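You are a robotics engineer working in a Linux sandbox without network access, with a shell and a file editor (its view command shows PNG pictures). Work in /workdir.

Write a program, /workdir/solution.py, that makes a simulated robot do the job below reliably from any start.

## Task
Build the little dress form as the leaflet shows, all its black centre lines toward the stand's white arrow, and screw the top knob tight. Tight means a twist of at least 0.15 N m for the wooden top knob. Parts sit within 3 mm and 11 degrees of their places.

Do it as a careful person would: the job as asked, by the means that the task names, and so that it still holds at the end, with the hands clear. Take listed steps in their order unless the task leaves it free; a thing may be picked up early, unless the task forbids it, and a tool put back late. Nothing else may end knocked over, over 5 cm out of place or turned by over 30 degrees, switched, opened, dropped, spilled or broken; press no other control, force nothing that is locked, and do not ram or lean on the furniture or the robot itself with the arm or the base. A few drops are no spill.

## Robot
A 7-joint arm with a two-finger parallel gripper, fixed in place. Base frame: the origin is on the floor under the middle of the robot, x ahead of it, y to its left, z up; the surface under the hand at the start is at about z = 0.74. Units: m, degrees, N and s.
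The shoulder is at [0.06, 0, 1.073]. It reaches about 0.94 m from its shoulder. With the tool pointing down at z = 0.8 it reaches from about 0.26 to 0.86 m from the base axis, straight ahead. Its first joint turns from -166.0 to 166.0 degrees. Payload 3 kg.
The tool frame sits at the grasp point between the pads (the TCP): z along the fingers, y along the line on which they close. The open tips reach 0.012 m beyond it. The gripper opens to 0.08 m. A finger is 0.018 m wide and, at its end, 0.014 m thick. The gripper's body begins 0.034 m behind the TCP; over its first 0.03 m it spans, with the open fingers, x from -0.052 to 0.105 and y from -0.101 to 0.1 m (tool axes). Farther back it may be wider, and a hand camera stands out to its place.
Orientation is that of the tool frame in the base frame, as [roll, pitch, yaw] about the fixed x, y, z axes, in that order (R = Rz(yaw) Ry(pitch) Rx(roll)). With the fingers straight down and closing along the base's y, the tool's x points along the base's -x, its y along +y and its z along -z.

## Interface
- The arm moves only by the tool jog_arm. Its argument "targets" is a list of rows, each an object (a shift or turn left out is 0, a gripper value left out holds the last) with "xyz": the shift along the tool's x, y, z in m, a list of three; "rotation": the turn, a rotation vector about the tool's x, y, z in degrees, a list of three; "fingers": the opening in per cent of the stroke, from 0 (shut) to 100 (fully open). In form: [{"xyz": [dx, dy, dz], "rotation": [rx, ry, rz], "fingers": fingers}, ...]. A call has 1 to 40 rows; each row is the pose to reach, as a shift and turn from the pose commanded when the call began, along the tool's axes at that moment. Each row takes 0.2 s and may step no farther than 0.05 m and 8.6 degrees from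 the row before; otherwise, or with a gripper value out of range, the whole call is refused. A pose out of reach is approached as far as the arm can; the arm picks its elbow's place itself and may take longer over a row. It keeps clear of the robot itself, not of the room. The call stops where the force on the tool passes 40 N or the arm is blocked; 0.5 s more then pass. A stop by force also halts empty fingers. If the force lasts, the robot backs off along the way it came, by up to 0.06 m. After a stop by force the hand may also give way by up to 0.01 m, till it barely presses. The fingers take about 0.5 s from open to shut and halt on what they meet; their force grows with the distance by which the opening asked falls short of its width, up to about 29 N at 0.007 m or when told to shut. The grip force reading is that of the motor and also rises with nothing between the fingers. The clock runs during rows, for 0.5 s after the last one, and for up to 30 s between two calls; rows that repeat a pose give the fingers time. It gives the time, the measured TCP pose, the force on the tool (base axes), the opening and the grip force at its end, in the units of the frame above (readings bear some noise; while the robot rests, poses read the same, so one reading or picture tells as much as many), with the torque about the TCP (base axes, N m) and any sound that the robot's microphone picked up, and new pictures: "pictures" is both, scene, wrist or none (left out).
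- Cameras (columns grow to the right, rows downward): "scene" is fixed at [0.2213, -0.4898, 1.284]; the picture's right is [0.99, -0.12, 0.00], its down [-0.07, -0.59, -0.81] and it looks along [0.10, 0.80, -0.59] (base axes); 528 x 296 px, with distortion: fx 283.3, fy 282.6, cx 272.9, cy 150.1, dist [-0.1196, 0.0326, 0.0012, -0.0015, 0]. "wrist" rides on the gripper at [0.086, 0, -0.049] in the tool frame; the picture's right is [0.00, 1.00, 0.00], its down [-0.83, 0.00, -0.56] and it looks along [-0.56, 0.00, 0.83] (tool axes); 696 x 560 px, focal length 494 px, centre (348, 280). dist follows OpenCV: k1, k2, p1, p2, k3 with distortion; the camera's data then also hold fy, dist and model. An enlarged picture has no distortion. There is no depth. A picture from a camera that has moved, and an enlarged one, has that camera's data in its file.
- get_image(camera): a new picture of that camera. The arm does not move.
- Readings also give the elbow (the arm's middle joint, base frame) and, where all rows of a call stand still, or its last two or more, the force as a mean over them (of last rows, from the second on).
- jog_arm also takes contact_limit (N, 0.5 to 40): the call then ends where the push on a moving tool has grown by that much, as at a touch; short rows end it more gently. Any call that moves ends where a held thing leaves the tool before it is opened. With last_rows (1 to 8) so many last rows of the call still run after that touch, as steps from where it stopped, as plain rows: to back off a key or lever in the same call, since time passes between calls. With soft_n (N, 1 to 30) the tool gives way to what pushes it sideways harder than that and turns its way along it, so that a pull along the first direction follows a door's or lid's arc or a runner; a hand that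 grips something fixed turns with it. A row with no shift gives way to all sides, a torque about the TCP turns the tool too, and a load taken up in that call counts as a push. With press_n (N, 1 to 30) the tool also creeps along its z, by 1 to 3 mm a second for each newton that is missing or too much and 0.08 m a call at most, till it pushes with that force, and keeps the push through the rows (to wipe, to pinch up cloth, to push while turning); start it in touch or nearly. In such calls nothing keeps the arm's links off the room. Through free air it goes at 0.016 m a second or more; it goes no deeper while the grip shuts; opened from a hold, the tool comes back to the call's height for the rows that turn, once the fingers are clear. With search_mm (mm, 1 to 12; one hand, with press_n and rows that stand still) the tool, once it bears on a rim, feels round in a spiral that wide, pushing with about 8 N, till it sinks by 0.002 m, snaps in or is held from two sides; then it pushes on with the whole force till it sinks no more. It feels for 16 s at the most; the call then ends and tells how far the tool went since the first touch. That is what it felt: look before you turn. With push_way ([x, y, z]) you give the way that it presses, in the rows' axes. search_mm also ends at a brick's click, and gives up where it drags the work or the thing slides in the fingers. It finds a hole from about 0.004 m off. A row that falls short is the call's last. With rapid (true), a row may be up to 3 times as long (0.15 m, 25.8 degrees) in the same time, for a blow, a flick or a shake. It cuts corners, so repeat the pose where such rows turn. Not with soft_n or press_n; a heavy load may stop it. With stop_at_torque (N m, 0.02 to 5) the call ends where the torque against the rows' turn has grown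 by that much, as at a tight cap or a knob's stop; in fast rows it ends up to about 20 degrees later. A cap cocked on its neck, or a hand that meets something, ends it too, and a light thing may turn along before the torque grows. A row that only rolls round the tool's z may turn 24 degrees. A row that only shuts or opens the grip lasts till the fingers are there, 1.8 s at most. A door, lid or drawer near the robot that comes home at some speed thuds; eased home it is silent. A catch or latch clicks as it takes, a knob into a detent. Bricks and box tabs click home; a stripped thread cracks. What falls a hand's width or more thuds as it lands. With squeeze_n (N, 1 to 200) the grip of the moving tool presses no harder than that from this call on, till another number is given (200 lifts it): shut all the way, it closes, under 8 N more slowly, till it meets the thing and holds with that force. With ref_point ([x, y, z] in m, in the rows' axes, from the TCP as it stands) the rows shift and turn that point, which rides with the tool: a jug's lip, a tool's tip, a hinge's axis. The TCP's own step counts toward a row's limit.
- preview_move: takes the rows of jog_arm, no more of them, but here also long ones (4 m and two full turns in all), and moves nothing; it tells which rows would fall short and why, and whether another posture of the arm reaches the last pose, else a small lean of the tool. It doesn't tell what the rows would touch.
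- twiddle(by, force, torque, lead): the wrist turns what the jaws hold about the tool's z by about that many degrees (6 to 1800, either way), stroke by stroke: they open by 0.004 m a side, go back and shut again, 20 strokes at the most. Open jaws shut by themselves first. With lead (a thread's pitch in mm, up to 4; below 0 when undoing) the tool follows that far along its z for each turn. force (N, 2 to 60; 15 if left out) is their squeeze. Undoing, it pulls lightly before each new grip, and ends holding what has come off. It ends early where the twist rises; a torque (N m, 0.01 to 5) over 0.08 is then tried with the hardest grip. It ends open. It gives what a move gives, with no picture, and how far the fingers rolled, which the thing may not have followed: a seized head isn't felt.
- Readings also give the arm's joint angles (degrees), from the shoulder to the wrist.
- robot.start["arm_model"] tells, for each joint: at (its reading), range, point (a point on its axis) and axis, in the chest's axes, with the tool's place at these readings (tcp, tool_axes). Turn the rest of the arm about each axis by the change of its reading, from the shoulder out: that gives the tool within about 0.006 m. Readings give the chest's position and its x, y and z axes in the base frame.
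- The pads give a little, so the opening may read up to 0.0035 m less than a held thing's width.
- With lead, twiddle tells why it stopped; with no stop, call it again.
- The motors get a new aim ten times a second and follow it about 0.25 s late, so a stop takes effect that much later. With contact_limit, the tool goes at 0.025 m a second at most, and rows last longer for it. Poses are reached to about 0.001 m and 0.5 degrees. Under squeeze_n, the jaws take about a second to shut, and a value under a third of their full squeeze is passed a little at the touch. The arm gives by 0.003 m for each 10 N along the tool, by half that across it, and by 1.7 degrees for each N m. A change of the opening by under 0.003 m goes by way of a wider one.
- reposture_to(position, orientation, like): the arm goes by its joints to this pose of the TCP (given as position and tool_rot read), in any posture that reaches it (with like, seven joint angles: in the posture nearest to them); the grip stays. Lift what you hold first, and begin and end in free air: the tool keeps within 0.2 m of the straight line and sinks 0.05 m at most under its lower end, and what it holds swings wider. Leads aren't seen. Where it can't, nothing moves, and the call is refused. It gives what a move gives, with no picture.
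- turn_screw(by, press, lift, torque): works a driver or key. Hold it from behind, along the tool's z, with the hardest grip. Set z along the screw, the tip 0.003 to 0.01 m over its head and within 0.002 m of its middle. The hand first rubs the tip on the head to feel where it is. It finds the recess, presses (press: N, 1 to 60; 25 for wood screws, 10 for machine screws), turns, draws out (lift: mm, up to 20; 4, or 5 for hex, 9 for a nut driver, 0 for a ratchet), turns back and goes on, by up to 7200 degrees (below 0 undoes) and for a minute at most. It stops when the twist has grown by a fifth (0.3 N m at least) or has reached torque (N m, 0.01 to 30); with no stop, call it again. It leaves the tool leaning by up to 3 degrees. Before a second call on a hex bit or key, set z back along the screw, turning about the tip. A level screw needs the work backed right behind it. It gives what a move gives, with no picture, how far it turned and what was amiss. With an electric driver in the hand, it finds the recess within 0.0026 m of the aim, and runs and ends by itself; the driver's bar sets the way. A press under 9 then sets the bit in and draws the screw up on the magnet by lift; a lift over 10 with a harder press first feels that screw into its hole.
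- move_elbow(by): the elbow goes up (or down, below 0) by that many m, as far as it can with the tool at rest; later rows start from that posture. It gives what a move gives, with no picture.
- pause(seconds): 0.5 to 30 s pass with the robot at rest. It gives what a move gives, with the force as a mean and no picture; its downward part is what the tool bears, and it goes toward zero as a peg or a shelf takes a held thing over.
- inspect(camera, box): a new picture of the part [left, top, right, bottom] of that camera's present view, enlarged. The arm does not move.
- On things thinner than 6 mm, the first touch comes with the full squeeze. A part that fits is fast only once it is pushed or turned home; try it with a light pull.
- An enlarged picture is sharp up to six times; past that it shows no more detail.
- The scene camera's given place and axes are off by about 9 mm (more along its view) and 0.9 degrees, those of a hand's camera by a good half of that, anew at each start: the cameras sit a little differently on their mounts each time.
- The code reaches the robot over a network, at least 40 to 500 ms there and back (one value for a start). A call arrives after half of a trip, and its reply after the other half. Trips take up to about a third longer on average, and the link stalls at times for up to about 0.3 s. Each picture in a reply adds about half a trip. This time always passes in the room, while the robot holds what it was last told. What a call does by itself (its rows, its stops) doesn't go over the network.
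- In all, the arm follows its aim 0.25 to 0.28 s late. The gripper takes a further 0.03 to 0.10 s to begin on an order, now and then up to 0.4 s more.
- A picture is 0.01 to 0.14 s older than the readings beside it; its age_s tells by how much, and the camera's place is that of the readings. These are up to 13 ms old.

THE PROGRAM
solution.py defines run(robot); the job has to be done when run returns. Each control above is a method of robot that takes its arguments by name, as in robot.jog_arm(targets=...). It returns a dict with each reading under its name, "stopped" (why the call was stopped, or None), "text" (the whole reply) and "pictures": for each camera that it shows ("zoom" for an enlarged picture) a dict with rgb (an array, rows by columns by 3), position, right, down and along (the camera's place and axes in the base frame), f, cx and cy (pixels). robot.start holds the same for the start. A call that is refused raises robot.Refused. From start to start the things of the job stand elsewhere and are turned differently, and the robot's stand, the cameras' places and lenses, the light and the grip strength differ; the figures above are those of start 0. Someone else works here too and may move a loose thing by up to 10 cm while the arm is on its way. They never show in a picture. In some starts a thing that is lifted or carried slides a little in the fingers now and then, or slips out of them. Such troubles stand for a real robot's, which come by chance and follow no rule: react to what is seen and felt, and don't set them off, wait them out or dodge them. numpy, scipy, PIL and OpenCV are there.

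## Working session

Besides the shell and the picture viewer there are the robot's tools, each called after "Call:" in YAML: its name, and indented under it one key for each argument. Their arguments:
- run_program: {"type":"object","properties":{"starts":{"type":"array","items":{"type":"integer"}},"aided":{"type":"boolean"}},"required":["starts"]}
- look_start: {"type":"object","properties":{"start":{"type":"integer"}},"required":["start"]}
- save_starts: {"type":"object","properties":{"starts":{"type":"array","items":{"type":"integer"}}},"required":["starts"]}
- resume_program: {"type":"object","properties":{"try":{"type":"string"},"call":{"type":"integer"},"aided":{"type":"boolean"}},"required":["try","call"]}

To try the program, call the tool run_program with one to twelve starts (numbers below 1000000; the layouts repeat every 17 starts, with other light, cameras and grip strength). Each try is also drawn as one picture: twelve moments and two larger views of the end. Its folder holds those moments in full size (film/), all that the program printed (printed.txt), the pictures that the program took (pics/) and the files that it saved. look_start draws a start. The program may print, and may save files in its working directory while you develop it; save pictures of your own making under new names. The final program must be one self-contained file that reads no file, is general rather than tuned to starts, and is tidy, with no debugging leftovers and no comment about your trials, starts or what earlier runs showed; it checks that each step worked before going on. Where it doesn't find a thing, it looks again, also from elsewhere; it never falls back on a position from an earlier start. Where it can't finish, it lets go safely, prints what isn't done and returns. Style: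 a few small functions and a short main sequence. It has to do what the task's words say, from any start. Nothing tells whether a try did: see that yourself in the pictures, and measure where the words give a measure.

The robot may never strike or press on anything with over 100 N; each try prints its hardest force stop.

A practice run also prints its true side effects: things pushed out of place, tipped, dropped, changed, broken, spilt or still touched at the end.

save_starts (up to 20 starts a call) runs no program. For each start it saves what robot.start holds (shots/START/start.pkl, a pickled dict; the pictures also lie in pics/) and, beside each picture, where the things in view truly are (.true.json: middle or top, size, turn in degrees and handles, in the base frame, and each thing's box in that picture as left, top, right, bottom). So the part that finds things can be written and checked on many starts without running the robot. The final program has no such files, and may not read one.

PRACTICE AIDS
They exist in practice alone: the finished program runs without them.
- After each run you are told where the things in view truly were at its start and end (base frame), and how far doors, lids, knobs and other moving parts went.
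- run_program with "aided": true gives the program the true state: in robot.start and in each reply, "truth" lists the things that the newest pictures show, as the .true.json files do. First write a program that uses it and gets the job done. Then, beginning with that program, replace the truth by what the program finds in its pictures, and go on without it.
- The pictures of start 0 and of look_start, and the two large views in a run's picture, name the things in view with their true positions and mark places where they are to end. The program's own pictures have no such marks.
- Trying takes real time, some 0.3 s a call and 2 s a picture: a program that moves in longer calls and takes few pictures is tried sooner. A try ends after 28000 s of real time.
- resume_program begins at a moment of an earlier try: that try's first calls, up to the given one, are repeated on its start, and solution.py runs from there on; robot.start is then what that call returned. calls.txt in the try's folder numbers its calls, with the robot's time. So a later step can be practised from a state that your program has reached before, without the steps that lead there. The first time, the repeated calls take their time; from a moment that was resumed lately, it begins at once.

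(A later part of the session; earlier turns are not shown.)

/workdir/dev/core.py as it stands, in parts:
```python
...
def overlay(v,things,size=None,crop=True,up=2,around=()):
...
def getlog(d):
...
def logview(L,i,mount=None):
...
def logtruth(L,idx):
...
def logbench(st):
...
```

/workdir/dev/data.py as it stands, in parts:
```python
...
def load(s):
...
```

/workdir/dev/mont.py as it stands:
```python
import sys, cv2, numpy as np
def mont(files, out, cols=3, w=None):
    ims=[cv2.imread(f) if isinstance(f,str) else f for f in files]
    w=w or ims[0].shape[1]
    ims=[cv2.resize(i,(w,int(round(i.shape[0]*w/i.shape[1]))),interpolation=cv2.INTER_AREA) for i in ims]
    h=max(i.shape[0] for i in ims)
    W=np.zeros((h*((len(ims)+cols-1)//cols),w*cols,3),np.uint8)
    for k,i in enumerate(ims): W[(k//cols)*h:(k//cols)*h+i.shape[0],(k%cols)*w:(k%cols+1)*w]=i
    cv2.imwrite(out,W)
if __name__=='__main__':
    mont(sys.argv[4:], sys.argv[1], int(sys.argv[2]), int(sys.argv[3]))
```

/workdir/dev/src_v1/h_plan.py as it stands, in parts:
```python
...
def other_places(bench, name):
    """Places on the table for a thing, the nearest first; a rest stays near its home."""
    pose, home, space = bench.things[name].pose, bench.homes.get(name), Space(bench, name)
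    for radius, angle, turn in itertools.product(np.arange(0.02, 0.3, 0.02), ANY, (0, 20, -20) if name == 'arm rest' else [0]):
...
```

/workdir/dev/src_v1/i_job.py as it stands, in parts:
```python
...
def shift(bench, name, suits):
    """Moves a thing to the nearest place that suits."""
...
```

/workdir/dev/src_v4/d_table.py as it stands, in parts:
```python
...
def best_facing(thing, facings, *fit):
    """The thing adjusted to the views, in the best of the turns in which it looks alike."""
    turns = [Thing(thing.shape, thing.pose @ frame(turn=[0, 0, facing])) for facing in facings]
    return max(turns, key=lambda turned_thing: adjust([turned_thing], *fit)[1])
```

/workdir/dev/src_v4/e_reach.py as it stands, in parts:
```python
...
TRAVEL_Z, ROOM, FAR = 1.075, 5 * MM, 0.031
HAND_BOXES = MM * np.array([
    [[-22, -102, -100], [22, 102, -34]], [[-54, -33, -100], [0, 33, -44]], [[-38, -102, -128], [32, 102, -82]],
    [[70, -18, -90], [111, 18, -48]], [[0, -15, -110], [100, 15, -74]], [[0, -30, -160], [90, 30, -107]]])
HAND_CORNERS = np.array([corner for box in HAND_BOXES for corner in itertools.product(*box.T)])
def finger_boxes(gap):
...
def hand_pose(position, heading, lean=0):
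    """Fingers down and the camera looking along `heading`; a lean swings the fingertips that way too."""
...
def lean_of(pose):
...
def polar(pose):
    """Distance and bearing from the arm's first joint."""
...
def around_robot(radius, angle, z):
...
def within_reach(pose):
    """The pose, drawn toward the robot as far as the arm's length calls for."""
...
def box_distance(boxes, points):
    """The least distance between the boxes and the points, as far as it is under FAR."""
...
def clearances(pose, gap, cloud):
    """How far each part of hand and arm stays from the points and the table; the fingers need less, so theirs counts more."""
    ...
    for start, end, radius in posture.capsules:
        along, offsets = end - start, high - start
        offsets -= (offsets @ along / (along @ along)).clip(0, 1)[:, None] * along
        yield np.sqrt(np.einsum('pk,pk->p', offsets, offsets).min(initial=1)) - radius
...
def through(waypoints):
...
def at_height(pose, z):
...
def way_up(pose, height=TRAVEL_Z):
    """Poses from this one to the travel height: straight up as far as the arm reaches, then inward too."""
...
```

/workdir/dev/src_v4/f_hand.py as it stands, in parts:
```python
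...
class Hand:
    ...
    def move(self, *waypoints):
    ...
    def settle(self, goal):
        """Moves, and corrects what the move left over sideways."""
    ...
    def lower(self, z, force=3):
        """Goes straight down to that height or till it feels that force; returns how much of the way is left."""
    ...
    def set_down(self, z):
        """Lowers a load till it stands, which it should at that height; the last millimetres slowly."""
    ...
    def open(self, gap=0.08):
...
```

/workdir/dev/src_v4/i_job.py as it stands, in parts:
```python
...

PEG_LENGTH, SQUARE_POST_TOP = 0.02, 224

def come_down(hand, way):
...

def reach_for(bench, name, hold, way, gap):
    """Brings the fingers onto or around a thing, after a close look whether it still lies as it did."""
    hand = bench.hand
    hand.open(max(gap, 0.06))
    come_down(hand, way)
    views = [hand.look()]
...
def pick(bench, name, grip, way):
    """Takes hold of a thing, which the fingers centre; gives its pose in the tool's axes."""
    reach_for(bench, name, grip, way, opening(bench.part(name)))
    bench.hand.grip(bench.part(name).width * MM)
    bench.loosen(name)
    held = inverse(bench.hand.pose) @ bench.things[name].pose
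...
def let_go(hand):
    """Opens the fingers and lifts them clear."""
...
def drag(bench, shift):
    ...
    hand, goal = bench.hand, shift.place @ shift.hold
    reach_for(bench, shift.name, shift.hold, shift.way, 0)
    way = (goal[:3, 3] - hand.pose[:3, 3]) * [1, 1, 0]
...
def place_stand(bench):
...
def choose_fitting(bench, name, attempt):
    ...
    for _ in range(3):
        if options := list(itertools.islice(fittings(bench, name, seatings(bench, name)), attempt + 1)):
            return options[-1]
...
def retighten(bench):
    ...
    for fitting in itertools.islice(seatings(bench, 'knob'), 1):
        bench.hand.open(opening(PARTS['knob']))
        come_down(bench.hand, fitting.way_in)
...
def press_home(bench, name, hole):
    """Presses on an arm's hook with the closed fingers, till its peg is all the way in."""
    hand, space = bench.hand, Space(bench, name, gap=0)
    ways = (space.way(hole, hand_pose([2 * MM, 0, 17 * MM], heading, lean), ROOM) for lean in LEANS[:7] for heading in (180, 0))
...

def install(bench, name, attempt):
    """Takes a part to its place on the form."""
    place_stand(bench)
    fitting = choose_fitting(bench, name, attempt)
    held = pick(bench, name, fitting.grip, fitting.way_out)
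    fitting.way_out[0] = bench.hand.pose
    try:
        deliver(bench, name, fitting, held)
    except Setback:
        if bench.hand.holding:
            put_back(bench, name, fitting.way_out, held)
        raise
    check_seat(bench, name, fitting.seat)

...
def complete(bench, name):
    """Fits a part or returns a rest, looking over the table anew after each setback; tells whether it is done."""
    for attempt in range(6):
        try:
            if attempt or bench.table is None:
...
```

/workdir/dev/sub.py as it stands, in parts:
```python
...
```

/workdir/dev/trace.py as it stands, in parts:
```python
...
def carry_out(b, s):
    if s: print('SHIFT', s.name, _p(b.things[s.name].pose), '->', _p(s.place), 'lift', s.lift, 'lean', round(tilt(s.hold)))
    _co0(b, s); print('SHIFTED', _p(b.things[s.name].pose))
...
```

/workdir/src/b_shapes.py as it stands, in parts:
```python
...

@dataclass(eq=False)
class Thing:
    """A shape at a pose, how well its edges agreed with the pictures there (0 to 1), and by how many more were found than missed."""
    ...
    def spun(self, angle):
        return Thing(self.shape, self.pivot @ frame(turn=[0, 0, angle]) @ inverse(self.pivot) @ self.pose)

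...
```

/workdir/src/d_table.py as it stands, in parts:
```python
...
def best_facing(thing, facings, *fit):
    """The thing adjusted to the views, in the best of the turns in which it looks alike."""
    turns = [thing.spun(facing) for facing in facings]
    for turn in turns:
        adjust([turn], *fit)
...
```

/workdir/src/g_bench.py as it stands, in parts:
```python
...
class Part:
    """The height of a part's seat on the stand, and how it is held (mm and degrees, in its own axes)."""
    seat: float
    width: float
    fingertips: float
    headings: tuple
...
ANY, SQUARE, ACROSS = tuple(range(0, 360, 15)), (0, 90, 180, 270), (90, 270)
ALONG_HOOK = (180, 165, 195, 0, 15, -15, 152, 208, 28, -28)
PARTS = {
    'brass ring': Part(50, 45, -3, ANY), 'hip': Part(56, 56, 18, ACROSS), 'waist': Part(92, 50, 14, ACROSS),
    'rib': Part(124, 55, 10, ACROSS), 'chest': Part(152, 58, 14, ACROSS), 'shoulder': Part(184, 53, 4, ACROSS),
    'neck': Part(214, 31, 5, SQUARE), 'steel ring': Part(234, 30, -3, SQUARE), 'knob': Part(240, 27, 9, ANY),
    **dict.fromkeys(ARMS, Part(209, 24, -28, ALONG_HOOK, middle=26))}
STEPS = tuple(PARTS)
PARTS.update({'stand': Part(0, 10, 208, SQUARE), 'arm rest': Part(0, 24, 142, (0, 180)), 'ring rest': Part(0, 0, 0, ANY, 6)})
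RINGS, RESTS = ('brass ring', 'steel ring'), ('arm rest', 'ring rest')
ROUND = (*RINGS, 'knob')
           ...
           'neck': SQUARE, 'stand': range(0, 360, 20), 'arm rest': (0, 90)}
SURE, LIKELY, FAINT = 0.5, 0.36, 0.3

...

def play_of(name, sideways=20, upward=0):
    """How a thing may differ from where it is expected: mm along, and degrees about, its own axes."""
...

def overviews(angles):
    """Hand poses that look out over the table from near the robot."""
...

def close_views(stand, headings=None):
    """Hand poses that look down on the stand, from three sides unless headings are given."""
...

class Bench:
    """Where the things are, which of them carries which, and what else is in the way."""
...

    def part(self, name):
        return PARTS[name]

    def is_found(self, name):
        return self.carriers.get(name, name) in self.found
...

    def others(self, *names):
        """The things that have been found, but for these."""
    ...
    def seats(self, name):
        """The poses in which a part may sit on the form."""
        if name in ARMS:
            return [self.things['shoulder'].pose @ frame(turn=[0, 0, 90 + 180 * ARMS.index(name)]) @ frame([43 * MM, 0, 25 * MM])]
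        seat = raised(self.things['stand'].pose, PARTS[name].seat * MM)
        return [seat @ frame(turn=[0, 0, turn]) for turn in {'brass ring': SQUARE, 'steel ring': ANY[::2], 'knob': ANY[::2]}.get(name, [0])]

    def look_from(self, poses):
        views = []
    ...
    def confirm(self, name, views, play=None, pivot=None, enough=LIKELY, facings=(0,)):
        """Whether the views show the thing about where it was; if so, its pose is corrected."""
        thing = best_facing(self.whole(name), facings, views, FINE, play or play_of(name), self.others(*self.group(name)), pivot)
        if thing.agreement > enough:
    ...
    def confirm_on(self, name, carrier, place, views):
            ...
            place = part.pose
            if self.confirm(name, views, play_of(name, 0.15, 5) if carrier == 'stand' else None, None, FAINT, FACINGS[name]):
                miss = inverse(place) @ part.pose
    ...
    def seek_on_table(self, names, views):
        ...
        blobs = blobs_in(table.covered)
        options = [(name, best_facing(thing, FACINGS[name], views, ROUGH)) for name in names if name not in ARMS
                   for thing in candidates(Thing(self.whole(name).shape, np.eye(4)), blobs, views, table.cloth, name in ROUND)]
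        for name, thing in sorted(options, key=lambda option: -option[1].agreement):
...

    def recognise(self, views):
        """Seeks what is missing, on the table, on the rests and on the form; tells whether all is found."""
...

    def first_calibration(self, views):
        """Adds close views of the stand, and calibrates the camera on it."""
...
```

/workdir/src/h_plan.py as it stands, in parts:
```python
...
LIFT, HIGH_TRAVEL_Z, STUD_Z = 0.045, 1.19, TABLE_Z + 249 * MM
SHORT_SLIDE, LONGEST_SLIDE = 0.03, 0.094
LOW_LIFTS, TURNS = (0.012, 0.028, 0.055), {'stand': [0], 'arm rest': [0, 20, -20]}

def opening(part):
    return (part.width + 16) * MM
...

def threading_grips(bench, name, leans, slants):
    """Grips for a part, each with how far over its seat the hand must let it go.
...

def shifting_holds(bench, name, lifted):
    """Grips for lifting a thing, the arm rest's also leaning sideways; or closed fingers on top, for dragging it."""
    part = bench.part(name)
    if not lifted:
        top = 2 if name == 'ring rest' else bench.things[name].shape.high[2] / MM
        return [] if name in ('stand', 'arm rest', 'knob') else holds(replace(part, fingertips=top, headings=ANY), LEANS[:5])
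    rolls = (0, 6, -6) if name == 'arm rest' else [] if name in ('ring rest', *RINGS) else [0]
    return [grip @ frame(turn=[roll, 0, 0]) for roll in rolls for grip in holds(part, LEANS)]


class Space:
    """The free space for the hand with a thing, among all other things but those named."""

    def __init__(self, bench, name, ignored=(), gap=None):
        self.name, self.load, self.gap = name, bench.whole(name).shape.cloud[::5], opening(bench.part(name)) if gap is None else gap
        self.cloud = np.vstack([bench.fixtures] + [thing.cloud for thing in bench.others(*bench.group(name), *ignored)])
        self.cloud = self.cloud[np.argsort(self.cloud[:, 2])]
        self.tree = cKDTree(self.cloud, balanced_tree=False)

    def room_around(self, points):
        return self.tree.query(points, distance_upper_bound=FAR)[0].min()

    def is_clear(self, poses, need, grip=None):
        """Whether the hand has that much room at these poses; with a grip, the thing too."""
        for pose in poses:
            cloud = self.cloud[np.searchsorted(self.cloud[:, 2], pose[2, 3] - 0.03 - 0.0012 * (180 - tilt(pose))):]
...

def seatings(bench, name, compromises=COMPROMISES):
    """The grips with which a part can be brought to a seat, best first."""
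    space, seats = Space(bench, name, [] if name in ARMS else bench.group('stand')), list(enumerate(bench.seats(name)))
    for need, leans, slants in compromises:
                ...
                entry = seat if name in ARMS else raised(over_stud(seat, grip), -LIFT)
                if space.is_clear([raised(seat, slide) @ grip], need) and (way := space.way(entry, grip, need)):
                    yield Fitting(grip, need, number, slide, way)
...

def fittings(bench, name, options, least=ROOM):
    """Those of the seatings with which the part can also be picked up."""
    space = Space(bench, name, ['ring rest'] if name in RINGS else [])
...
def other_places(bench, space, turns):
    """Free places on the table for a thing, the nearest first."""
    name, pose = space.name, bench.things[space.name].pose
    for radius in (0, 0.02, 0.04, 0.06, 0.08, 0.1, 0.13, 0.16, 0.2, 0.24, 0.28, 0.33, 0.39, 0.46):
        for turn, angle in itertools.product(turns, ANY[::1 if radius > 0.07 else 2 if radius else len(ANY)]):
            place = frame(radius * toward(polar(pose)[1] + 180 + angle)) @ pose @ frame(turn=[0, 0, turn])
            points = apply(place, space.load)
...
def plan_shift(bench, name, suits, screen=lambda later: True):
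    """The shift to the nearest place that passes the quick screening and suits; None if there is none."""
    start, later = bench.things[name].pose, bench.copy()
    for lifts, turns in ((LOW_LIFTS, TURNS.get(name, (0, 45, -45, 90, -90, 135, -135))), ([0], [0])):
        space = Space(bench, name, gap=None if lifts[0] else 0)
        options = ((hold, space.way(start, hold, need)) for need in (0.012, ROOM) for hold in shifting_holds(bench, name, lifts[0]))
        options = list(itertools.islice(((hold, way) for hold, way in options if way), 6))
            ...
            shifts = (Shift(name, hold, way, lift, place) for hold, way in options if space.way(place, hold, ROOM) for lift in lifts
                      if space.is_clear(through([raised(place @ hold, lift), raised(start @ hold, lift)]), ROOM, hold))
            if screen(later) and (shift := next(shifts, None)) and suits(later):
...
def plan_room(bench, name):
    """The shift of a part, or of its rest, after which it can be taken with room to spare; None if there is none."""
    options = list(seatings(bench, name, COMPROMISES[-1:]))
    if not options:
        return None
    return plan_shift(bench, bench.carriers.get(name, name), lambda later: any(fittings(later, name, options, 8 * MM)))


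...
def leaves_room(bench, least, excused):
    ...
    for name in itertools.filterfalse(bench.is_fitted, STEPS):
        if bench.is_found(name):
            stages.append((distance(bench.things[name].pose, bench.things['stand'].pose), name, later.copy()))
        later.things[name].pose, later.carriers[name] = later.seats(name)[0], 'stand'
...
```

```bash
cd /workdir
cat > /tmp/e1.py <<'EOF'
exec(open('/workdir/dev/sub.py').read())
# ---- d_table
sub('d_table', '''    turns = [thing.spun(facing) for facing in facings]
''', '''    turns = [Thing(thing.shape, thing.pose @ frame(turn=[0, 0, facing])) for facing in facings]
''')
# ---- e_reach
sub('e_reach', '''        along, offsets = end - start, high - start
''', '''        yield min(start[2], end[2]) - radius - TABLE_Z
        along, offsets = end - start, high - start
''')
# ---- g_bench
sub('g_bench', '''    seat: float
    width: float
''', '''    seat: float
''')
cut('g_bench', "PARTS = {", "RINGS, RESTS", '''PARTS = {
    'brass ring': Part(50, -3, ANY), 'hip': Part(56, 18, ACROSS), 'waist': Part(92, 14, ACROSS),
    'rib': Part(124, 10, ACROSS), 'chest': Part(152, 14, ACROSS), 'shoulder': Part(184, 4, ACROSS),
    'neck': Part(214, 5, SQUARE), 'steel ring': Part(234, -3, SQUARE), 'knob': Part(240, 9, ANY),
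    **dict.fromkeys(ARMS, Part(209, -28, ALONG_HOOK, middle=26))}
STEPS = tuple(PARTS)
PARTS.update({'stand': Part(0, 208, SQUARE), 'arm rest': Part(0, 142, (0, 180)), 'ring rest': Part(0, 2, ANY, middle=6)})
''')
sub('g_bench', '''SURE, LIKELY, FAINT''', '''LIES = {**dict.fromkeys(STEPS, [frame(), frame(turn=[180, 0, 0]), frame(turn=[0, 90, 0])]), **dict.fromkeys(RINGS, [frame()]),
        **dict.fromkeys(ARMS, [frame(turn=[0, 88, 0]) @ frame(turn=[0, 0, roll]) for roll in (105, -105)])}
SURE, LIKELY, FAINT''')
cut('g_bench', "def play_of(", "def overviews", '')
cut('g_bench', "def close_views(", "class Bench", '''def close_views(thing, height=0.34, headings=None):
    """Hand poses that look down on a thing, from three sides unless headings are given."""
    spot = at_height(thing.pivot, TABLE_Z + height)
    headings = headings or polar(spot)[1] + np.array([-95, 20, 140])
    return [within_reach(hand_pose(spot[:3, 3] + 0.025 * toward(heading), heading, -5)) for heading in headings]


''')
sub('g_bench', "def close_views(thing, height=0.34, headings=None):", "def close_views(thing, headings=None):")
sub('g_bench', "TABLE_Z + height)", "TABLE_Z + 0.34)")
sub('g_bench', '''    def part(self, name):
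        return PARTS[name]

''', '')
sub('g_bench', '''    def others(self, *names):''', '''    def has_fallen(self, name):
        return name not in self.carriers and tilt(self.things[name].pose) > 30

    def others(self, *names):''')
sub('g_bench', '''    def look_from(self, poses):''', '''    def rest_places(self, name):
        """The free places for a part on its rest."""
        rest = AS_DELIVERED.get(name, [None])[0]
        places = [self.things[rest].pose @ AS_DELIVERED[twin][1] for twin in (ARMS if name in ARMS else [name]) if rest in self.found]
        return [place for place in places if all(distance(place, thing.pose) > 0.01 for thing in self.others(name))]

    def play_of(self, name, sideways=20, upward=0):
        """How a thing may differ from where it is expected: mm along, and degrees about, its own axes."""
        if tilt(self.things[name].pose) > 4:
            return ON_TABLE
        return (0.2, 0.2, upward, 0.2, 0.2, 3) if name in ARMS else (sideways, sideways, upward, 0, 0, 20 * (name not in ROUND))

    def look_from(self, poses):''')
sub('g_bench', "play or play_of(name), self.others", "play or self.play_of(name), self.others")
sub('g_bench', "if self.confirm(name, views, play_of(name, 0.15, 5)", "if self.confirm(name, views, self.play_of(name, 0.15, 5)")
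cut('g_bench', "    def recognise(", "    def first_calibration", '''    def likeliest_lies(self, name, blobs, views, cloth):
        """A part fitted to the views in all ways in which it may lie at the blobs, the likeliest first."""
        around = self.others()
        options = [best_facing(thing, FACINGS[name], views, ROUGH, TUMBLED, around)
                   for lie in LIES[name] for thing in candidates(self.things[name].resting(lie), blobs, views, cloth)]
        return sorted((thing for thing in options if thing.agreement > LIKELY
                       and all(distance(thing.pivot, other.pivot) > 0.02 for other in around)), key=lambda thing: -thing.evidence)

    def seek_stray(self, name, views):
        """Seeks a part that may lie any way up, with a close look at what resembles it most."""
        table = Table(views, self.others())
        blobs = blobs_in(table.covered) + blobs_in(table.painted(views, np.median(SHAPES[name].paints, 0)))
        blobs = [(spot, width) for spot, width in blobs if all(distance(frame(spot), other.pose) > 0.025 for other in self.others())]
        for thing in self.likeliest_lies(name, blobs, views, table.cloth)[:1]:
            close = self.look_from(close_views(thing))
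            near = [(spot, width) for spot, width in blobs if distance(frame(spot), thing.pivot) < 0.05]
            options = [thing, *self.likeliest_lies(name, near, close, table.cloth)[:2]] if close else [thing]
            views += close
            thing = max((best_facing(option, FACINGS[name], views, FINE, TUMBLED, self.others()) for option in options),
                        key=lambda option: option.evidence)
            if thing.agreement > SURE:
                is_flat = tilt(thing.pose) < 4 and thing.place[2] < TABLE_Z + 4 * MM
                self.put(name, upright(thing.place, TABLE_Z, bearing(thing.pose[:, 0])) if is_flat else thing.pose)
                self.found.add(name)

    def seek_part(self, name, views):
        """Seeks a part on the form, on its rest, and wherever it may have fallen."""
        places = [(AS_DELIVERED[name][0], place) for place in self.rest_places(name)]
        if self.table and all(map(self.is_fitted, STEPS[:STEPS.index(name)])):
            places.insert(0, ('stand', self.seats(name)[0] @ sag(name)))
        if not any(self.confirm_on(name, carrier, place, views) for carrier, place in places) and self.table:
            self.seek_stray(name, views)

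    def recognise(self, views):
        """Seeks what is missing, and tells whether all is found. The arms are alike: one that hangs counts as the first."""
        self.seek_on_table([name for name in self.standing() if name not in self.found and not (self.table and name in STEPS)], views)
        for name, (rest, _) in AS_DELIVERED.items():
            if self.carriers.get(name) == rest and rest in self.found and not (self.is_found('first arm') and self.confirm(name, views)):
                self.loosen(name)
        for name in STEPS:
            if name not in self.carriers and name not in self.found:
                self.seek_part(name, views)
        return all(map(self.is_found, self.things))

''')
sub('g_bench', "for name in names if name not in ARMS\n", "for name in names\n")
sub('g_bench', "if name not in self.found and not (self.table and name in STEPS)], views)", "if name not in self.found and name not in (STEPS if self.table else ARMS)], views)")

# ---- h_plan
cut('h_plan', "def opening(part)", "def threading_grips", '''def pinched(shape, grip):
    """Where a shape begins and ends between the pads, along the tool's y."""
    x, y, z = apply(inverse(grip), shape.cloud).T
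    inside = y[(abs(x) < 9 * MM) & (z > -14 * MM) & (z < 11 * MM)]
    return np.array([inside.min(), inside.max()] if len(inside) else [0, 0])


def opening(shape, grip):
    """How far the fingers open for a grip; not at all where they only press on top."""
    width = np.ptp(pinched(shape, grip))
    return width and width + 0.016


def holds(part, leans):
    """Poses of the tool in a thing's axes, with the fingers' lowest corner at the height that the part calls for."""
    return [hand_pose(MM * np.array([part.middle, 0, part.fingertips + toward(abs(lean)) @ [12, 9, 0]]), heading, lean)
            for lean in leans for heading in part.headings]


def lying_holds(bench, name, leans, spot):
    """Level grips on a part that has fallen over, near a spot on it. A section on its edge is taken by its faces."""
    thing, is_slab = bench.things[name], PARTS[name].headings == ACROSS
    front, _, top = thing.pose[:3, :3].T
    across = front if tilt(thing.pose) > 135 else top if is_slab else np.cross(UP, top)
    low, height = thing.cloud[:, 2].min(), np.ptp(thing.cloud[:, 2])
    shares, offsets = ((0.3, 0.55), (0, -14, 14, -28, 28)) if is_slab else ((0.07,), (0,)) if name in ARMS else ((0.07, 0.3), (0, -5, 5))
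    for lean, share, offset in itertools.product(leans, shares, offsets):
        site = upright(spot, max(low, TABLE_Z), bearing(across)) @ frame([0, offset * MM, 0])
        for pose in holds(Part(0, share * height / MM, ACROSS), [lean]):
            grip = inverse(thing.pose) @ site @ pose
            grip = grip @ frame([0, pinched(thing.shape, grip).mean(), 0])
            if apply(site @ pose, HAND_CORNERS)[:, 2].min() > TABLE_Z + ROOM \\
                    and box_distance(HAND_BOXES, apply(inverse(grip), thing.shape.cloud)) > 4 * MM:
                yield grip


''')
cut('h_plan', "def shifting_holds", "    def room_around", '''def shifting_holds(bench, name, lifted):
    """Grips for lifting a thing, the arm rest's also leaning sideways; or closed fingers on top, for dragging it."""
    thing, part = bench.things[name], PARTS[name]
    if not lifted:
        site = inverse(thing.pose) @ thing.pivot
        top = part.fingertips if name == 'ring rest' else (thing.cloud[:, 2].max() - thing.pivot[2, 3]) / MM
        return [] if name in ('stand', 'arm rest', 'knob', *ARMS) else [
            site @ pose for pose in holds(replace(part, fingertips=top, headings=ANY), LEANS[:5])]
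    if bench.has_fallen(name):
        return list(lying_holds(bench, name, LEANS, thing.middle))
    rolls = (0, 6, -6) if name == 'arm rest' else [] if name in ('ring rest', *RINGS) else [0]
    return [grip @ frame(turn=[roll, 0, 0]) for roll in rolls for grip in holds(part, LEANS)]


class Space:
    """The free space for the hand with a thing, among all other things but those named."""

    def __init__(self, bench, name, ignored=()):
        self.name, self.shape, self.load = name, SHAPES[name], bench.whole(name).shape.cloud[::5]
        self.travel_z = HIGH_TRAVEL_Z if name in ARMS or bench.has_fallen(name) else TRAVEL_Z
        self.cloud = np.vstack([bench.fixtures] + [thing.cloud for thing in bench.others(*bench.group(name), *ignored)])
        self.cloud = self.cloud[np.argsort(self.cloud[:, 2])]
        self.tree = cKDTree(self.cloud, balanced_tree=False)

''')
cut('h_plan', "    def is_clear(", "@dataclass\nclass Fitting", '''    def is_clear(self, poses, grip, need, loaded=False):
        """Whether the hand, open for that grip, has that much room at these poses; if loaded, the thing too."""
        gap = opening(self.shape, grip)
        for pose in poses:
            cloud = self.cloud[np.searchsorted(self.cloud[:, 2], pose[2, 3] - 0.03 - 0.0012 * (180 - tilt(pose))):]
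            if any(room < need for room in clearances(pose, gap, cloud)):
                return False
            if loaded and self.room_around(apply(pose @ inverse(grip), self.load)) < need - 2 * MM:
                return False
        return True

    def way(self, pose, grip, need):
        """Waypoints from the hold on the thing at that pose up to the travel height; None if there is no room."""
        at, lifted = pose @ grip, raised(pose @ grip, LIFT)
        if self.is_clear([at, lifted, raised(at, LIFT / 3), raised(lifted, -LIFT / 3)], grip, need):
            for step in SIDESTEPS if self.name in ARMS else [(0, 0)]:
                beside = frame(MM * pose[:3, :2] @ step * [1, 1, 0]) @ lifted
                onward = [beside, *way_up(beside, self.travel_z)]
                if self.is_clear([beside, *through(onward)], grip, need, self.name in STEPS):
                    return [at, lifted, *onward]
        return None


''')
sub('h_plan', "if space.is_clear([raised(seat, slide) @ grip], need) and", "if space.is_clear([raised(seat, slide) @ grip], grip, need) and")
sub('h_plan', '''def seatings(bench, name, compromises=COMPROMISES):
    """The grips with which a part can be brought to a seat, best first."""
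''', '''def releases(shape, grip):
    """Ways to let a part go over the origin, each with its cost: how far the part is from upright, and from the table."""
    fingers = [corner for box in finger_boxes(opening(shape, grip)) for corner in itertools.product(*box.T)]
    for lean, roll in [(lean, 0) for lean in range(-60, 61, 4)] + [(0, roll) for roll in (-46, -40, 40, 46)]:
        tool = hand_pose((0, 0, 0), 0, lean) @ frame(turn=[roll, 0, 0])
        part = tool @ inverse(grip)
        standing = -apply(part, shape.cloud[::5])[:, 2].min()
        height = max(standing, 7 * MM - apply(tool, HAND_CORNERS)[:, 2].min(), 3 * MM - apply(tool, fingers)[:, 2].min())
        yield tilt(part) + 0.8 * (height - standing) / MM + 0.05 * abs(lean), raised(part, height)


def open_spots(bench, space):
    """The places on the table with the most room around them."""
    spots = [around_robot(radius, angle, TABLE_Z) for radius in (0.38, 0.45, 0.52, 0.59) for angle in range(5, 96, 6)]
    spots = [spot for spot in spots if bench.table.holds([spot + 0.08 * toward(angle) for angle in ANY])]
    return sorted(spots, key=lambda spot: -space.tree.query(spot + 0.02 * UP)[0])[:12]


def rightings(bench, name):
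    """The grips with which a fallen part can be turned toward upright, or an arm hung on its rest; best first."""
    thing, space = bench.things[name], Space(bench, name)
    if name in ARMS:
        grips = lying_holds(bench, name, (-40, -45, -35, -50, -30, 27, -25), apply(thing.pose, MM * np.array([17, 0, 3])))
        places = [raised(place @ inverse(HANGING), PEG_LENGTH) for place in bench.rest_places(name)]
        options = [(grip, places) for grip in grips if abs(lean_of(inverse(HANGING) @ grip)) < 66 and grip[2, 2] < 0]
    else:
        costs = sorted(((*min(releases(thing.shape, grip), key=lambda option: option[0]), grip)
                        for grip in lying_holds(bench, name, range(-60, 61, 6), thing.middle)), key=lambda option: option[0])
        sites = [upright(spot, TABLE_Z, heading) for spot in open_spots(bench, space) for heading in ANY[::2]]
        options = [(grip, [site @ pose for site in sites]) for cost, pose, grip in costs if cost < costs[0][0] + 9]
    for grip, places in options:
        ways = ((number, space.way(place, grip, ROOM)) for number, place in enumerate(places))
        for number, way in itertools.islice(filter(lambda option: option[1], ways), 1):
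            yield Fitting(grip, ROOM, number, 0, way)


def seatings(bench, name, compromises=COMPROMISES):
    """The grips with which a part can be brought to a seat, best first."""
''')
sub('h_plan', '''def fittings(bench, name, options, least=ROOM):
    """Those of the seatings with''', '''def next_moves(bench, name, compromises=COMPROMISES):
    return rightings(bench, name) if bench.has_fallen(name) else seatings(bench, name, compromises)


def fittings(bench, name, options, least=ROOM):
    """Those of the options with''')
sub('h_plan', '''    name, pose = space.name, bench.things[space.name].pose
''', '''    name, thing = space.name, bench.things[space.name]
''')
sub('h_plan', "place = frame(radius * toward(polar(pose)[1] + 180 + angle)) @ pose @ frame(turn=[0, 0, turn])", "place = frame(radius * toward(polar(thing.pose)[1] + 180 + angle)) @ thing.spun(turn)")
sub('b_shapes', '''        return Thing(self.shape, self.pivot @ frame(turn=[0, 0, angle]) @ inverse(self.pivot) @ self.pose)''', '''        return self.pivot @ frame(turn=[0, 0, angle]) @ inverse(self.pivot) @ self.pose''')
sub('h_plan', '''    start, later = bench.things[name].pose, bench.copy()
''', '''    start, later, space = bench.things[name].pose, bench.copy(), Space(bench, name)
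''')
sub('h_plan', '''        space = Space(bench, name, gap=None if lifts[0] else 0)
''', '')
sub('h_plan', "raised(start @ hold, lift)]), ROOM, hold))", "raised(start @ hold, lift)]), hold, ROOM, True))")
sub('h_plan', '''    options = list(seatings(bench, name, COMPROMISES[-1:]))
    if not options:
        return None
    return plan_shift(bench, bench.carriers.get(name, name), lambda later: any(fittings(later, name, options, 8 * MM)))
''', '''    if options := list(next_moves(bench, name, COMPROMISES[-1:])):
        spare = ROOM if bench.has_fallen(name) else 8 * MM
        return plan_shift(bench, bench.carriers.get(name, name), lambda later: any(fittings(later, name, options, spare)))
    if name in ARMS and bench.has_fallen(name):
        return plan_shift(bench, 'arm rest', lambda later: any(rightings(later, name)))
    return None
''')
sub('h_plan', "        if bench.is_found(name):\n", "        if bench.is_found(name) and not bench.has_fallen(name):\n")
sub('h_plan', "SHORT_SLIDE, LONGEST_SLIDE = 0.03, 0.094", "SHORT_SLIDE, LONGEST_SLIDE, PEG_LENGTH = 0.03, 0.094, 0.02")

# ---- i_job
sub('i_job', "PEG_LENGTH, SQUARE_POST_TOP = 0.02, 224", "SQUARE_POST_TOP = 224")
sub('i_job', '''def reach_for(bench, name, hold, way, gap):''', '''def reach_for(bench, name, hold, way):''')
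sub('i_job', '''    hand = bench.hand
    hand.open(max(gap, 0.06))
''', '''    hand, gap = bench.hand, opening(SHAPES[name], hold)
    hand.open(max(gap, 0.06))
''')
sub('i_job', '''    if name in ARMS:
        bench.confirm('arm rest', views)
    if not bench.confirm(name, views, facings=FACINGS[name] if name in STEPS else (0,)):''', '''    if bench.carriers.get(name) == 'arm rest':
        bench.confirm('arm rest', views)
    if not bench.confirm(name, views, facings=FACINGS[name] if name in STEPS and not bench.has_fallen(name) else (0,)):''')
sub('i_job', '''    reach_for(bench, name, grip, way, opening(bench.part(name)))
    bench.hand.grip(bench.part(name).width * MM)
''', '''    reach_for(bench, name, grip, way)
    bench.hand.grip(np.ptp(pinched(SHAPES[name], grip)))
''')
sub('i_job', "reach_for(bench, shift.name, shift.hold, shift.way, 0)", "reach_for(bench, shift.name, shift.hold, shift.way)")
sub('i_job', "fittings(bench, name, seatings(bench, name)), attempt + 1", "fittings(bench, name, next_moves(bench, name)), attempt + 1")
sub('i_job', "bench.hand.open(opening(PARTS['knob']))", "bench.hand.open(opening(SHAPES['knob'], fitting.grip))")
sub('i_job', "Space(bench, name, gap=0)", "Space(bench, name)")
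sub('i_job', '''    if name in ARMS:
        hang(bench, name, way[0], way[0] @ held)''', '''    if name in ARMS and tilt(way[0] @ held) < 30:
        hang(bench, name, way[0], way[0] @ held)''')
sub('i_job', '''def install(bench, name, attempt):
    """Takes a part to its place on the form."""
    place_stand(bench)
    fitting = choose_fitting(bench, name, attempt)
    held = pick(bench, name, fitting.grip, fitting.way_out)
    fitting.way_out[0] = bench.hand.pose
    try:
        deliver(bench, name, fitting, held)
    except Setback:
        if bench.hand.holding:
            put_back(bench, name, fitting.way_out, held)
        raise
''', '''def start_peg(hand, goal):
    """Pokes about with a peg till it sinks into its hole, as far as the fingers that hold it let it."""
    hand.settle(raised(goal, PEG_LENGTH + 0.01))
    spots = sorted(itertools.product(range(-3, 4), repeat=2), key=np.linalg.norm)
    for x, y in spots[:29]:
        hand.settle(frame([1.2 * MM * x, 1.2 * MM * y, PEG_LENGTH + 4 * MM]) @ goal)
        if hand.lower(goal[2, 3] + 8 * MM, 2) < PEG_LENGTH - 12.5 * MM:
            return
        hand.move(raised(hand.pose, 5 * MM))
    raise Setback('its peg does not go into the hole')


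def set_upright(bench, name, fitting, held):
    """Turns the fallen part in the fingers and lets it tip onto its foot; an arm is hung on its rest."""
    hand = bench.hand
    hand.move(raised(hand.pose, LIFT), *fitting.way_out[2:])
    come_down(hand, fitting.way_in)
    if name in ARMS:
        hole = bench.rest_places(name)[fitting.seat] @ inverse(HANGING)
        start_peg(hand, hole @ inverse(held))
        let_go(hand)
        hand.move(*fitting.way_in[2:])
        press_home(bench, name, hole)
    else:
        hand.set_down(fitting.way_in[0][2, 3])
        hand.open(hand.gap + 0.017)
        hand.move(hand.pose @ frame([0, 0, -LIFT]), *fitting.way_in[2:])
    raise Setback('it had fallen over and has been turned')


def install(bench, name, attempt):
    """Takes a part to its place on the form."""
    place_stand(bench)
    fitting = choose_fitting(bench, name, attempt)
    carry = set_upright if bench.has_fallen(name) else deliver
    held = pick(bench, name, fitting.grip, fitting.way_out)
    fitting.way_out[0] = bench.hand.pose
    try:
        carry(bench, name, fitting, held)
    except Setback:
        if bench.hand.holding:
            put_back(bench, name, fitting.way_out, held)
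        raise
''')
sub('i_job', "for attempt in range(6):\n        try:", "for attempt in range(9):\n        try:")
sub('/workdir/dev/trace.py', "'lean', round(tilt(s.hold))", "'lean', round(180-tilt(s.hold))")
EOF
python3 /tmp/e1.py && cat > dev/r1.py <<'EOF'
exec(open('/workdir/dev/core.py').read())
R=pickle.load(open('dev/benches.pkl','rb'))
st,tb,fx=R[34]; b=logbench(st); b.table=tb; b.fixtures=fx
for n in PARTS:
    gs=holds(PARTS[n],LEANS[:9])
    w=[np.ptp(pinched(SHAPES[n],g))*1e3 for g in gs]; c=[abs(pinched(SHAPES[n],g).mean())*1e3 for g in gs]
    s=f'{n:12s} {min(w):.1f}-{max(w):.1f} off {max(c):.1f}'
    if n in STEPS[:9]:
        w=[np.ptp(pinched(SHAPES[n],g))*1e3 for g,_ in threading_grips(b,n,LEANS[:9],SLANTS)]; s+=f' thr {min(w):.1f}-{max(w):.1f}'
    w=[np.ptp(pinched(SHAPES[n],g))*1e3 for g in shifting_holds(b,n,0)]
    print(s,'drag',max(w,default=None),len(SHAPES[n].cloud))
EOF
python3 dev/r1.py
```

```text
brass ring   44.8-45.0 off 0.0 thr 44.8-45.0 drag 0.0 136
hip          55.1-55.1 off 0.0 thr 52.1-55.1 drag 0.0 656
waist        49.0-49.0 off 0.0 thr 44.8-49.0 drag 0.0 539
rib          55.0-55.0 off 0.0 thr 51.8-55.0 drag 0.0 529
chest        57.5-57.5 off 0.0 thr 54.2-57.5 drag 0.0 627
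shoulder     50.0-52.2 off 0.5 thr 50.0-52.2 drag 0.0 778
neck         29.0-29.9 off 0.2 thr 29.0-29.9 drag 0.0 187
steel ring   30.0-30.0 off 0.0 thr 30.0-30.0 drag 0.0 80
knob         26.6-27.0 off 0.0 thr 26.6-27.0 drag None 217
first arm    23.8-24.0 off 0.1 drag None 739
second arm   23.8-24.0 off 0.1 drag None 739
stand        10.0-10.0 off 0.0 drag None 1540
arm rest     24.0-24.0 off 0.0 drag None 1126
ring rest    0.0-94.1 off 22.3 drag 94.07623209770524 178
```

```bash
cd /workdir; cat > /tmp/e2.py <<'EOF'
exec(open('/workdir/dev/sub.py').read())
sub('g_bench', "'ring rest': Part(0, 2, ANY, middle=6)", "'ring rest': Part(0, 2, ALONG_HOOK[:6], middle=6)")
cut('h_plan', "    if not lifted:\n", "    if bench.has_fallen(name):\n        return list", '''    if not lifted:
        on_top = part if name == 'ring rest' else Part(0, (thing.cloud[:, 2].max() - thing.pivot[2, 3]) / MM, ANY)
        site = inverse(thing.pose) @ thing.pivot
        return [] if name in ('stand', 'arm rest', 'knob', *ARMS) else [site @ pose for pose in holds(on_top, LEANS[:5])]
''')
sub('g_bench', "ALONG_HOOK = ", "LENGTHWISE = ")
sub('g_bench', "-28, ALONG_HOOK", "-28, LENGTHWISE")
sub('g_bench', "2, ALONG_HOOK[:6]", "2, LENGTHWISE[:6]")
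EOF
python3 /tmp/e2.py; python3 dev/r1.py | tail -1
cat > dev/r2.py <<'EOF'
# offline: stray search on the drop experiment
exec(open('/workdir/dev/core.py').read())
def one(s):
    L=getlog(f'041_start{s}'); i0,call,st=L['mark']; b=logbench(st); n=len(L['views'])
    V=[logview(L,i,b.hand.mount) for i in range(i0,n)]
    far=[v for v in V if v.tool[2,3]>1.15][:6]; close=[v for v in V if v.tool[2,3]<1.1]
    T=logtruth(L,range(i0,n)); out=[]; pics=[]
    b.table=Table(far,b.others()); b.hand.walls=b.table.walls()
    def look_from(poses):
        c=np.mean([p[:3,3] for p in poses],0)
        return [v for v in close if np.linalg.norm(v.tool[:2,3]-c[:2])<.07]
    b.look_from=look_from
    t0=time.time(); views=list(far)
    b.found -= {name for name in b.found if not b.confirm(name, views, enough=SURE)}
    lost=[k for k in b.things if not b.is_found(k)]
    ok=b.recognise(views); out.append(f'== {s} {ok} {time.time()-t0:.0f}s lost {lost}')
    for k in STEPS:
        if k not in lost and k not in ARMS: continue
        th=b.things[k]
        ts=list(T['arms'].values()) if k in ARMS else [T[k]] if k in T else []
        if not ts: out.append(f'  {k} no truth; found {b.is_found(k)}'); continue
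        mid=apply(th.pose,(th.shape.points.min(0)+th.shape.points.max(0))/2)
        t=min(ts,key=lambda t:np.linalg.norm(mid-t['centre']))
        out.append(f"  {k:10s} {'found' if b.is_found(k) else 'MISSING'} {b.carriers.get(k,'')} err {np.round((mid-t['centre'])*1e3,1)} tilt {tilt(th.pose):.0f}/{t['tilt']:.0f} dyaw {wrap(bearing(th.pose[:,0])-t['yaw']+90):.0f} at {t['centre']}")
        if b.is_found(k) and tilt(th.pose)>4:
            pics+= [overlay(v,[th],300) for v in look_from([frame(th.middle)])[:2]]
    b.table=Table(views,b.others()); b.fixtures=np.vstack([b.table.walls(),b.table.clutter()])
    print('\n'.join(out),flush=True)
    return pics,(dict(poses={n:t.pose for n,t in b.things.items()},carriers=b.carriers,found=b.found,mount=b.hand.mount),b.table,b.fixtures)
if __name__=='__main__':
    S=list(map(int,sys.argv[1:])) or [119,122,123,125,128,130]
    with Pool(2) as p: R=p.map(one,S,1)
    pics=sum((r[0] for r in R),[])
    if pics: mont(pics,'m.png',6)
    if len(S)==6: pickle.dump(dict(zip(S,[r[1] for r in R])),open('dev/dropped.pkl','wb'))
EOF
time python3 dev/r2.py
```

```text
ring rest    0.0-0.0 off 0.0 drag 0.0 178
== 119 False 110s lost ['hip', 'waist', 'rib', 'chest', 'shoulder', 'neck', 'knob', 'stand', 'first arm']
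  hip        found  err [ 0.4  0.3 -0.3] tilt 14/15 dyaw 1 at [0.351, 0.301, 0.766]
  waist      found  err [ 0.6 -0.8 -0. ] tilt 0/0 dyaw -0 at [0.437, 0.071, 0.756]
  rib        found  err [-0.2  0.2 -0. ] tilt 0/0 dyaw -0 at [0.194, 0.376, 0.754]
  chest      found  err [ 0.5  0.4 -0. ] tilt 0/0 dyaw -0 at [0.544, 0.13, 0.756]
  shoulder   found  err [0.1 0.2 0.3] tilt 15/14 dyaw -2 at [0.41, 0.23, 0.767]
  neck       found  err [-0.6 -0.1 -0. ] tilt 0/0 dyaw -0 at [0.436, 0.451, 0.75]
  knob       found  err [-0.3 -0.3 -0.3] tilt 179/180 dyaw -148 at [0.252, 0.55, 0.755]
  first arm  found arm rest err [ 0.8 -0.9 -0.6] tilt 2/3 dyaw 90 at [0.732, 0.202, 0.835]
  second arm MISSING  err [-41.3  46.4  -0.6] tilt 2/3 dyaw -90 at [0.732, 0.202, 0.835]
== 122 False 117s lost ['hip', 'waist', 'rib', 'chest', 'shoulder', 'neck', 'knob', 'first arm']
  hip        found  err [ 0.2 -0.1 -0. ] tilt 0/0 dyaw -0 at [0.388, 0.177, 0.758]
  waist      MISSING  err [ -24.  -201.8   -0. ] tilt 0/180 dyaw 10 at [0.552, 0.246, 0.756]
  rib        MISSING  err [-81.9  91.4 -12. ] tilt 0/84 dyaw 166 at [0.384, 0.265, 0.766]
  chest      found  err [ 0.3  0.5 -0. ] tilt 0/0 dyaw -0 at [0.637, 0.205, 0.756]
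  shoulder   found  err [-0.5  0.2 -0. ] tilt 0/0 dyaw -0 at [0.375, 0.485, 0.755]
  neck       found  err [-0.2 -0.3 -0. ] tilt 0/0 dyaw -0 at [0.284, 0.588, 0.75]
  knob       found  err [-0.6 -1.  -0.8] tilt 11/0 dyaw -28 at [0.311, 0.463, 0.755]
  first arm  found arm rest err [ 0.8 -0.6 -0.6] tilt 2/3 dyaw 90 at [0.741, 0.232, 0.835]
  second arm MISSING  err [-42.4  45.7  -0.6] tilt 2/3 dyaw -90 at [0.741, 0.232, 0.835]
== 123 True 13s lost ['stand', 'first arm']
  first arm  found arm rest err [ 0.6 -0.4 -0.6] tilt 2/3 dyaw 90 at [0.498, 0.57, 0.835]
  second arm found  err [0.9 0.9 1. ] tilt 88/88 dyaw 90 at [0.308, 0.534, 0.748]
== 128 True 66s lost ['hip', 'waist', 'rib', 'chest', 'neck', 'knob']
  hip        found  err [ 0.3  0.2 -0. ] tilt 0/0 dyaw 0 at [0.389, 0.239, 0.758]
  waist      found  err [ 0.1 -0.1 -0. ] tilt 0/0 dyaw -0 at [0.643, 0.064, 0.756]
  rib        found  err [-0.2  0.1 -0. ] tilt 0/0 dyaw -0 at [0.289, 0.479, 0.754]
  chest      found  err [-0.1 -1.6 -0. ] tilt 0/0 dyaw -1 at [0.71, 0.13, 0.756]
  neck       found  err [ 0.5  0.9 -0. ] tilt 0/0 dyaw -0 at [0.341, 0.438, 0.75]
  knob       found  err [ 0.  -0.6 -1. ] tilt 5/0 dyaw -178 at [0.45, 0.096, 0.755]
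  first arm  found arm rest err [-0.8 -0.1 -0.7] tilt 2/3 dyaw 90 at [0.74, 0.239, 0.835]
  second arm found arm rest err [ 0.7  0.4 -0.6] tilt 2/3 dyaw 90 at [0.801, 0.23, 0.835]
== 125 False 97s lost ['hip', 'waist', 'rib', 'chest', 'shoulder', 'neck', 'knob', 'first arm']
  hip        found  err [-0.3  0.5 -0. ] tilt 0/0 dyaw 0 at [0.421, 0.417, 0.758]
  waist      found  err [-0.6  0.  -0. ] tilt 0/0 dyaw -0 at [0.345, 0.298, 0.756]
  rib        found  err [ 0.6 -0.3 -0. ] tilt 0/0 dyaw -0 at [0.188, 0.644, 0.754]
  chest      found  err [ 0.7  0.2 -0. ] tilt 0/0 dyaw 0 at [0.749, 0.181, 0.756]
  shoulder   found  err [ 0.2 -0.7 -0. ] tilt 0/0 dyaw -0 at [0.372, 0.579, 0.755]
  neck       found  err [ 0.3  0.1 -0. ] tilt 0/0 dyaw 0 at [0.296, 0.663, 0.75]
  knob       found  err [-0.3 -0.1 -2.2] tilt 43/90 dyaw 115 at [0.394, 0.266, 0.754]
  first arm  found arm rest err [ 0.3 -0.6 -0.6] tilt 2/3 dyaw 90 at [0.698, 0.352, 0.835]
  second arm MISSING  err [-32.1  53.6  -0.6] tilt 2/3 dyaw -90 at [0.698, 0.352, 0.835]
== 130 False 75s lost ['hip', 'rib', 'chest', 'neck', 'knob', 'first arm']
  hip        found  err [ 0.2  0.3 -0. ] tilt 0/0 dyaw 0 at [0.343, 0.206, 0.758]
  rib        found  err [-0.3 -0.6 -0. ] tilt 0/0 dyaw -0 at [0.28, 0.335, 0.754]
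  chest      found  err [ 0.  -0.4 -0. ] tilt 0/0 dyaw -0 at [0.521, 0.169, 0.756]
  neck       found  err [-0.1 -0.3 -0. ] tilt 0/0 dyaw -0 at [0.252, 0.522, 0.75]
  knob       found  err [-0.3  0.8 -5. ] tilt 5/162 dyaw -10 at [0.392, 0.448, 0.756]
  first arm  found arm rest err [ 0.1  0.1 -0.6] tilt 2/3 dyaw 90 at [0.761, 0.256, 0.835]
  second arm MISSING  err [-58.9  21.4  -0.6] tilt 2/3 dyaw -90 at [0.761, 0.256, 0.835]
real	4m29.232s
user	7m43.831s
sys	0m3.075s
```

```bash
cd /workdir; grep -h "TRUTH.*\(padded\|knob\|waist\|rib\)" runs/041_start1{19,22,25,30}/printed.txt | cut -c1-120
cat > dev/r3.py <<'EOF'
exec(open('/workdir/dev/core.py').read())
pics=[]
for s in (119,122,125,130):
    L=getlog(f'041_start{s}'); i0,call,st=L['mark']; n=len(L['views'])
    V=[logview(L,i,st['mount']) for i in range(i0,n)]; T=logtruth(L,range(i0,n))
    ts=[t for k,t in T.items() if k in STEPS and t['tilt']>30]+[t for t in T['arms'].values() if t['tilt']>30]
    for t in ts:
        c=np.array(t['centre']); vs=[v for v in V if v.shows(c)[0]]
        vs.sort(key=lambda v:np.linalg.norm(v.camera[:3,3]-c))
        for v in (vs[:2]+vs[2:3]):
            p=v.pixels(c); r=int(v.focal*(.09 if 'arm' in t['name'] else .03 if 'knob' in t['name'] else .06)/np.linalg.norm(v.camera[:3,3]-c))
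            im=np.clip(v.rgb*(230/np.percentile(v.rgb,98)),0,255).astype('u1')[:,:,::-1]
            im=cv2.resize(cv2.getRectSubPix(np.ascontiguousarray(im),(2*r,2*r),(float(p[0]),float(p[1]))),(230,230),interpolation=cv2.INTER_CUBIC)
            cv2.putText(im,f"{s} {t['name'][:10]} {t['tilt']:.0f} v{v.number-i0}",(2,12),0,.45,(0,255,255)); pics.append(im)
mont(pics,'m.png',6)
EOF
python3 dev/r3.py
```

```text
TRUTH waist section [0.437, 0.071, 0.756] tilt 0 [0.74, 0.772]
TRUTH rib section [0.194, 0.376, 0.754] tilt 0 [0.74, 0.768]
TRUTH padded arm [0.732, 0.202, 0.835] tilt 3 [0.764, 0.907]
TRUTH padded arm [0.498, 0.446, 0.759] tilt 88 [0.732, 0.787]
TRUTH wooden top knob [0.252, 0.55, 0.755] tilt 180 [0.74, 0.771]
TRUTH waist section [0.552, 0.246, 0.756] tilt 180 [0.74, 0.772]
TRUTH rib section [0.384, 0.265, 0.766] tilt 84 [0.735, 0.797]
TRUTH padded arm [0.741, 0.232, 0.835] tilt 3 [0.764, 0.907]
TRUTH padded arm [0.634, 0.389, 0.748] tilt 88 [0.728, 0.768]
TRUTH wooden top knob [0.311, 0.463, 0.755] tilt 0 [0.74, 0.771]
TRUTH waist section [0.345, 0.298, 0.756] tilt 0 [0.74, 0.772]
TRUTH rib section [0.188, 0.644, 0.754] tilt 0 [0.74, 0.768]
TRUTH padded arm [0.698, 0.352, 0.835] tilt 3 [0.764, 0.907]
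TRUTH padded arm [0.597, 0.57, 0.748] tilt 88 [0.728, 0.768]
TRUTH wooden top knob [0.394, 0.266, 0.754] tilt 90 [0.735, 0.772]
TRUTH waist section [0.656, 0.386, 0.756] tilt 0 [0.74, 0.772]
TRUTH rib section [0.28, 0.335, 0.754] tilt 0 [0.74, 0.768]
TRUTH padded arm [0.761, 0.256, 0.835] tilt 3 [0.764, 0.907]
TRUTH padded arm [0.579, 0.373, 0.748] tilt 88 [0.728, 0.768]
TRUTH wooden top knob [0.392, 0.449, 0.756] tilt 162 [0.735, 0.776]
```

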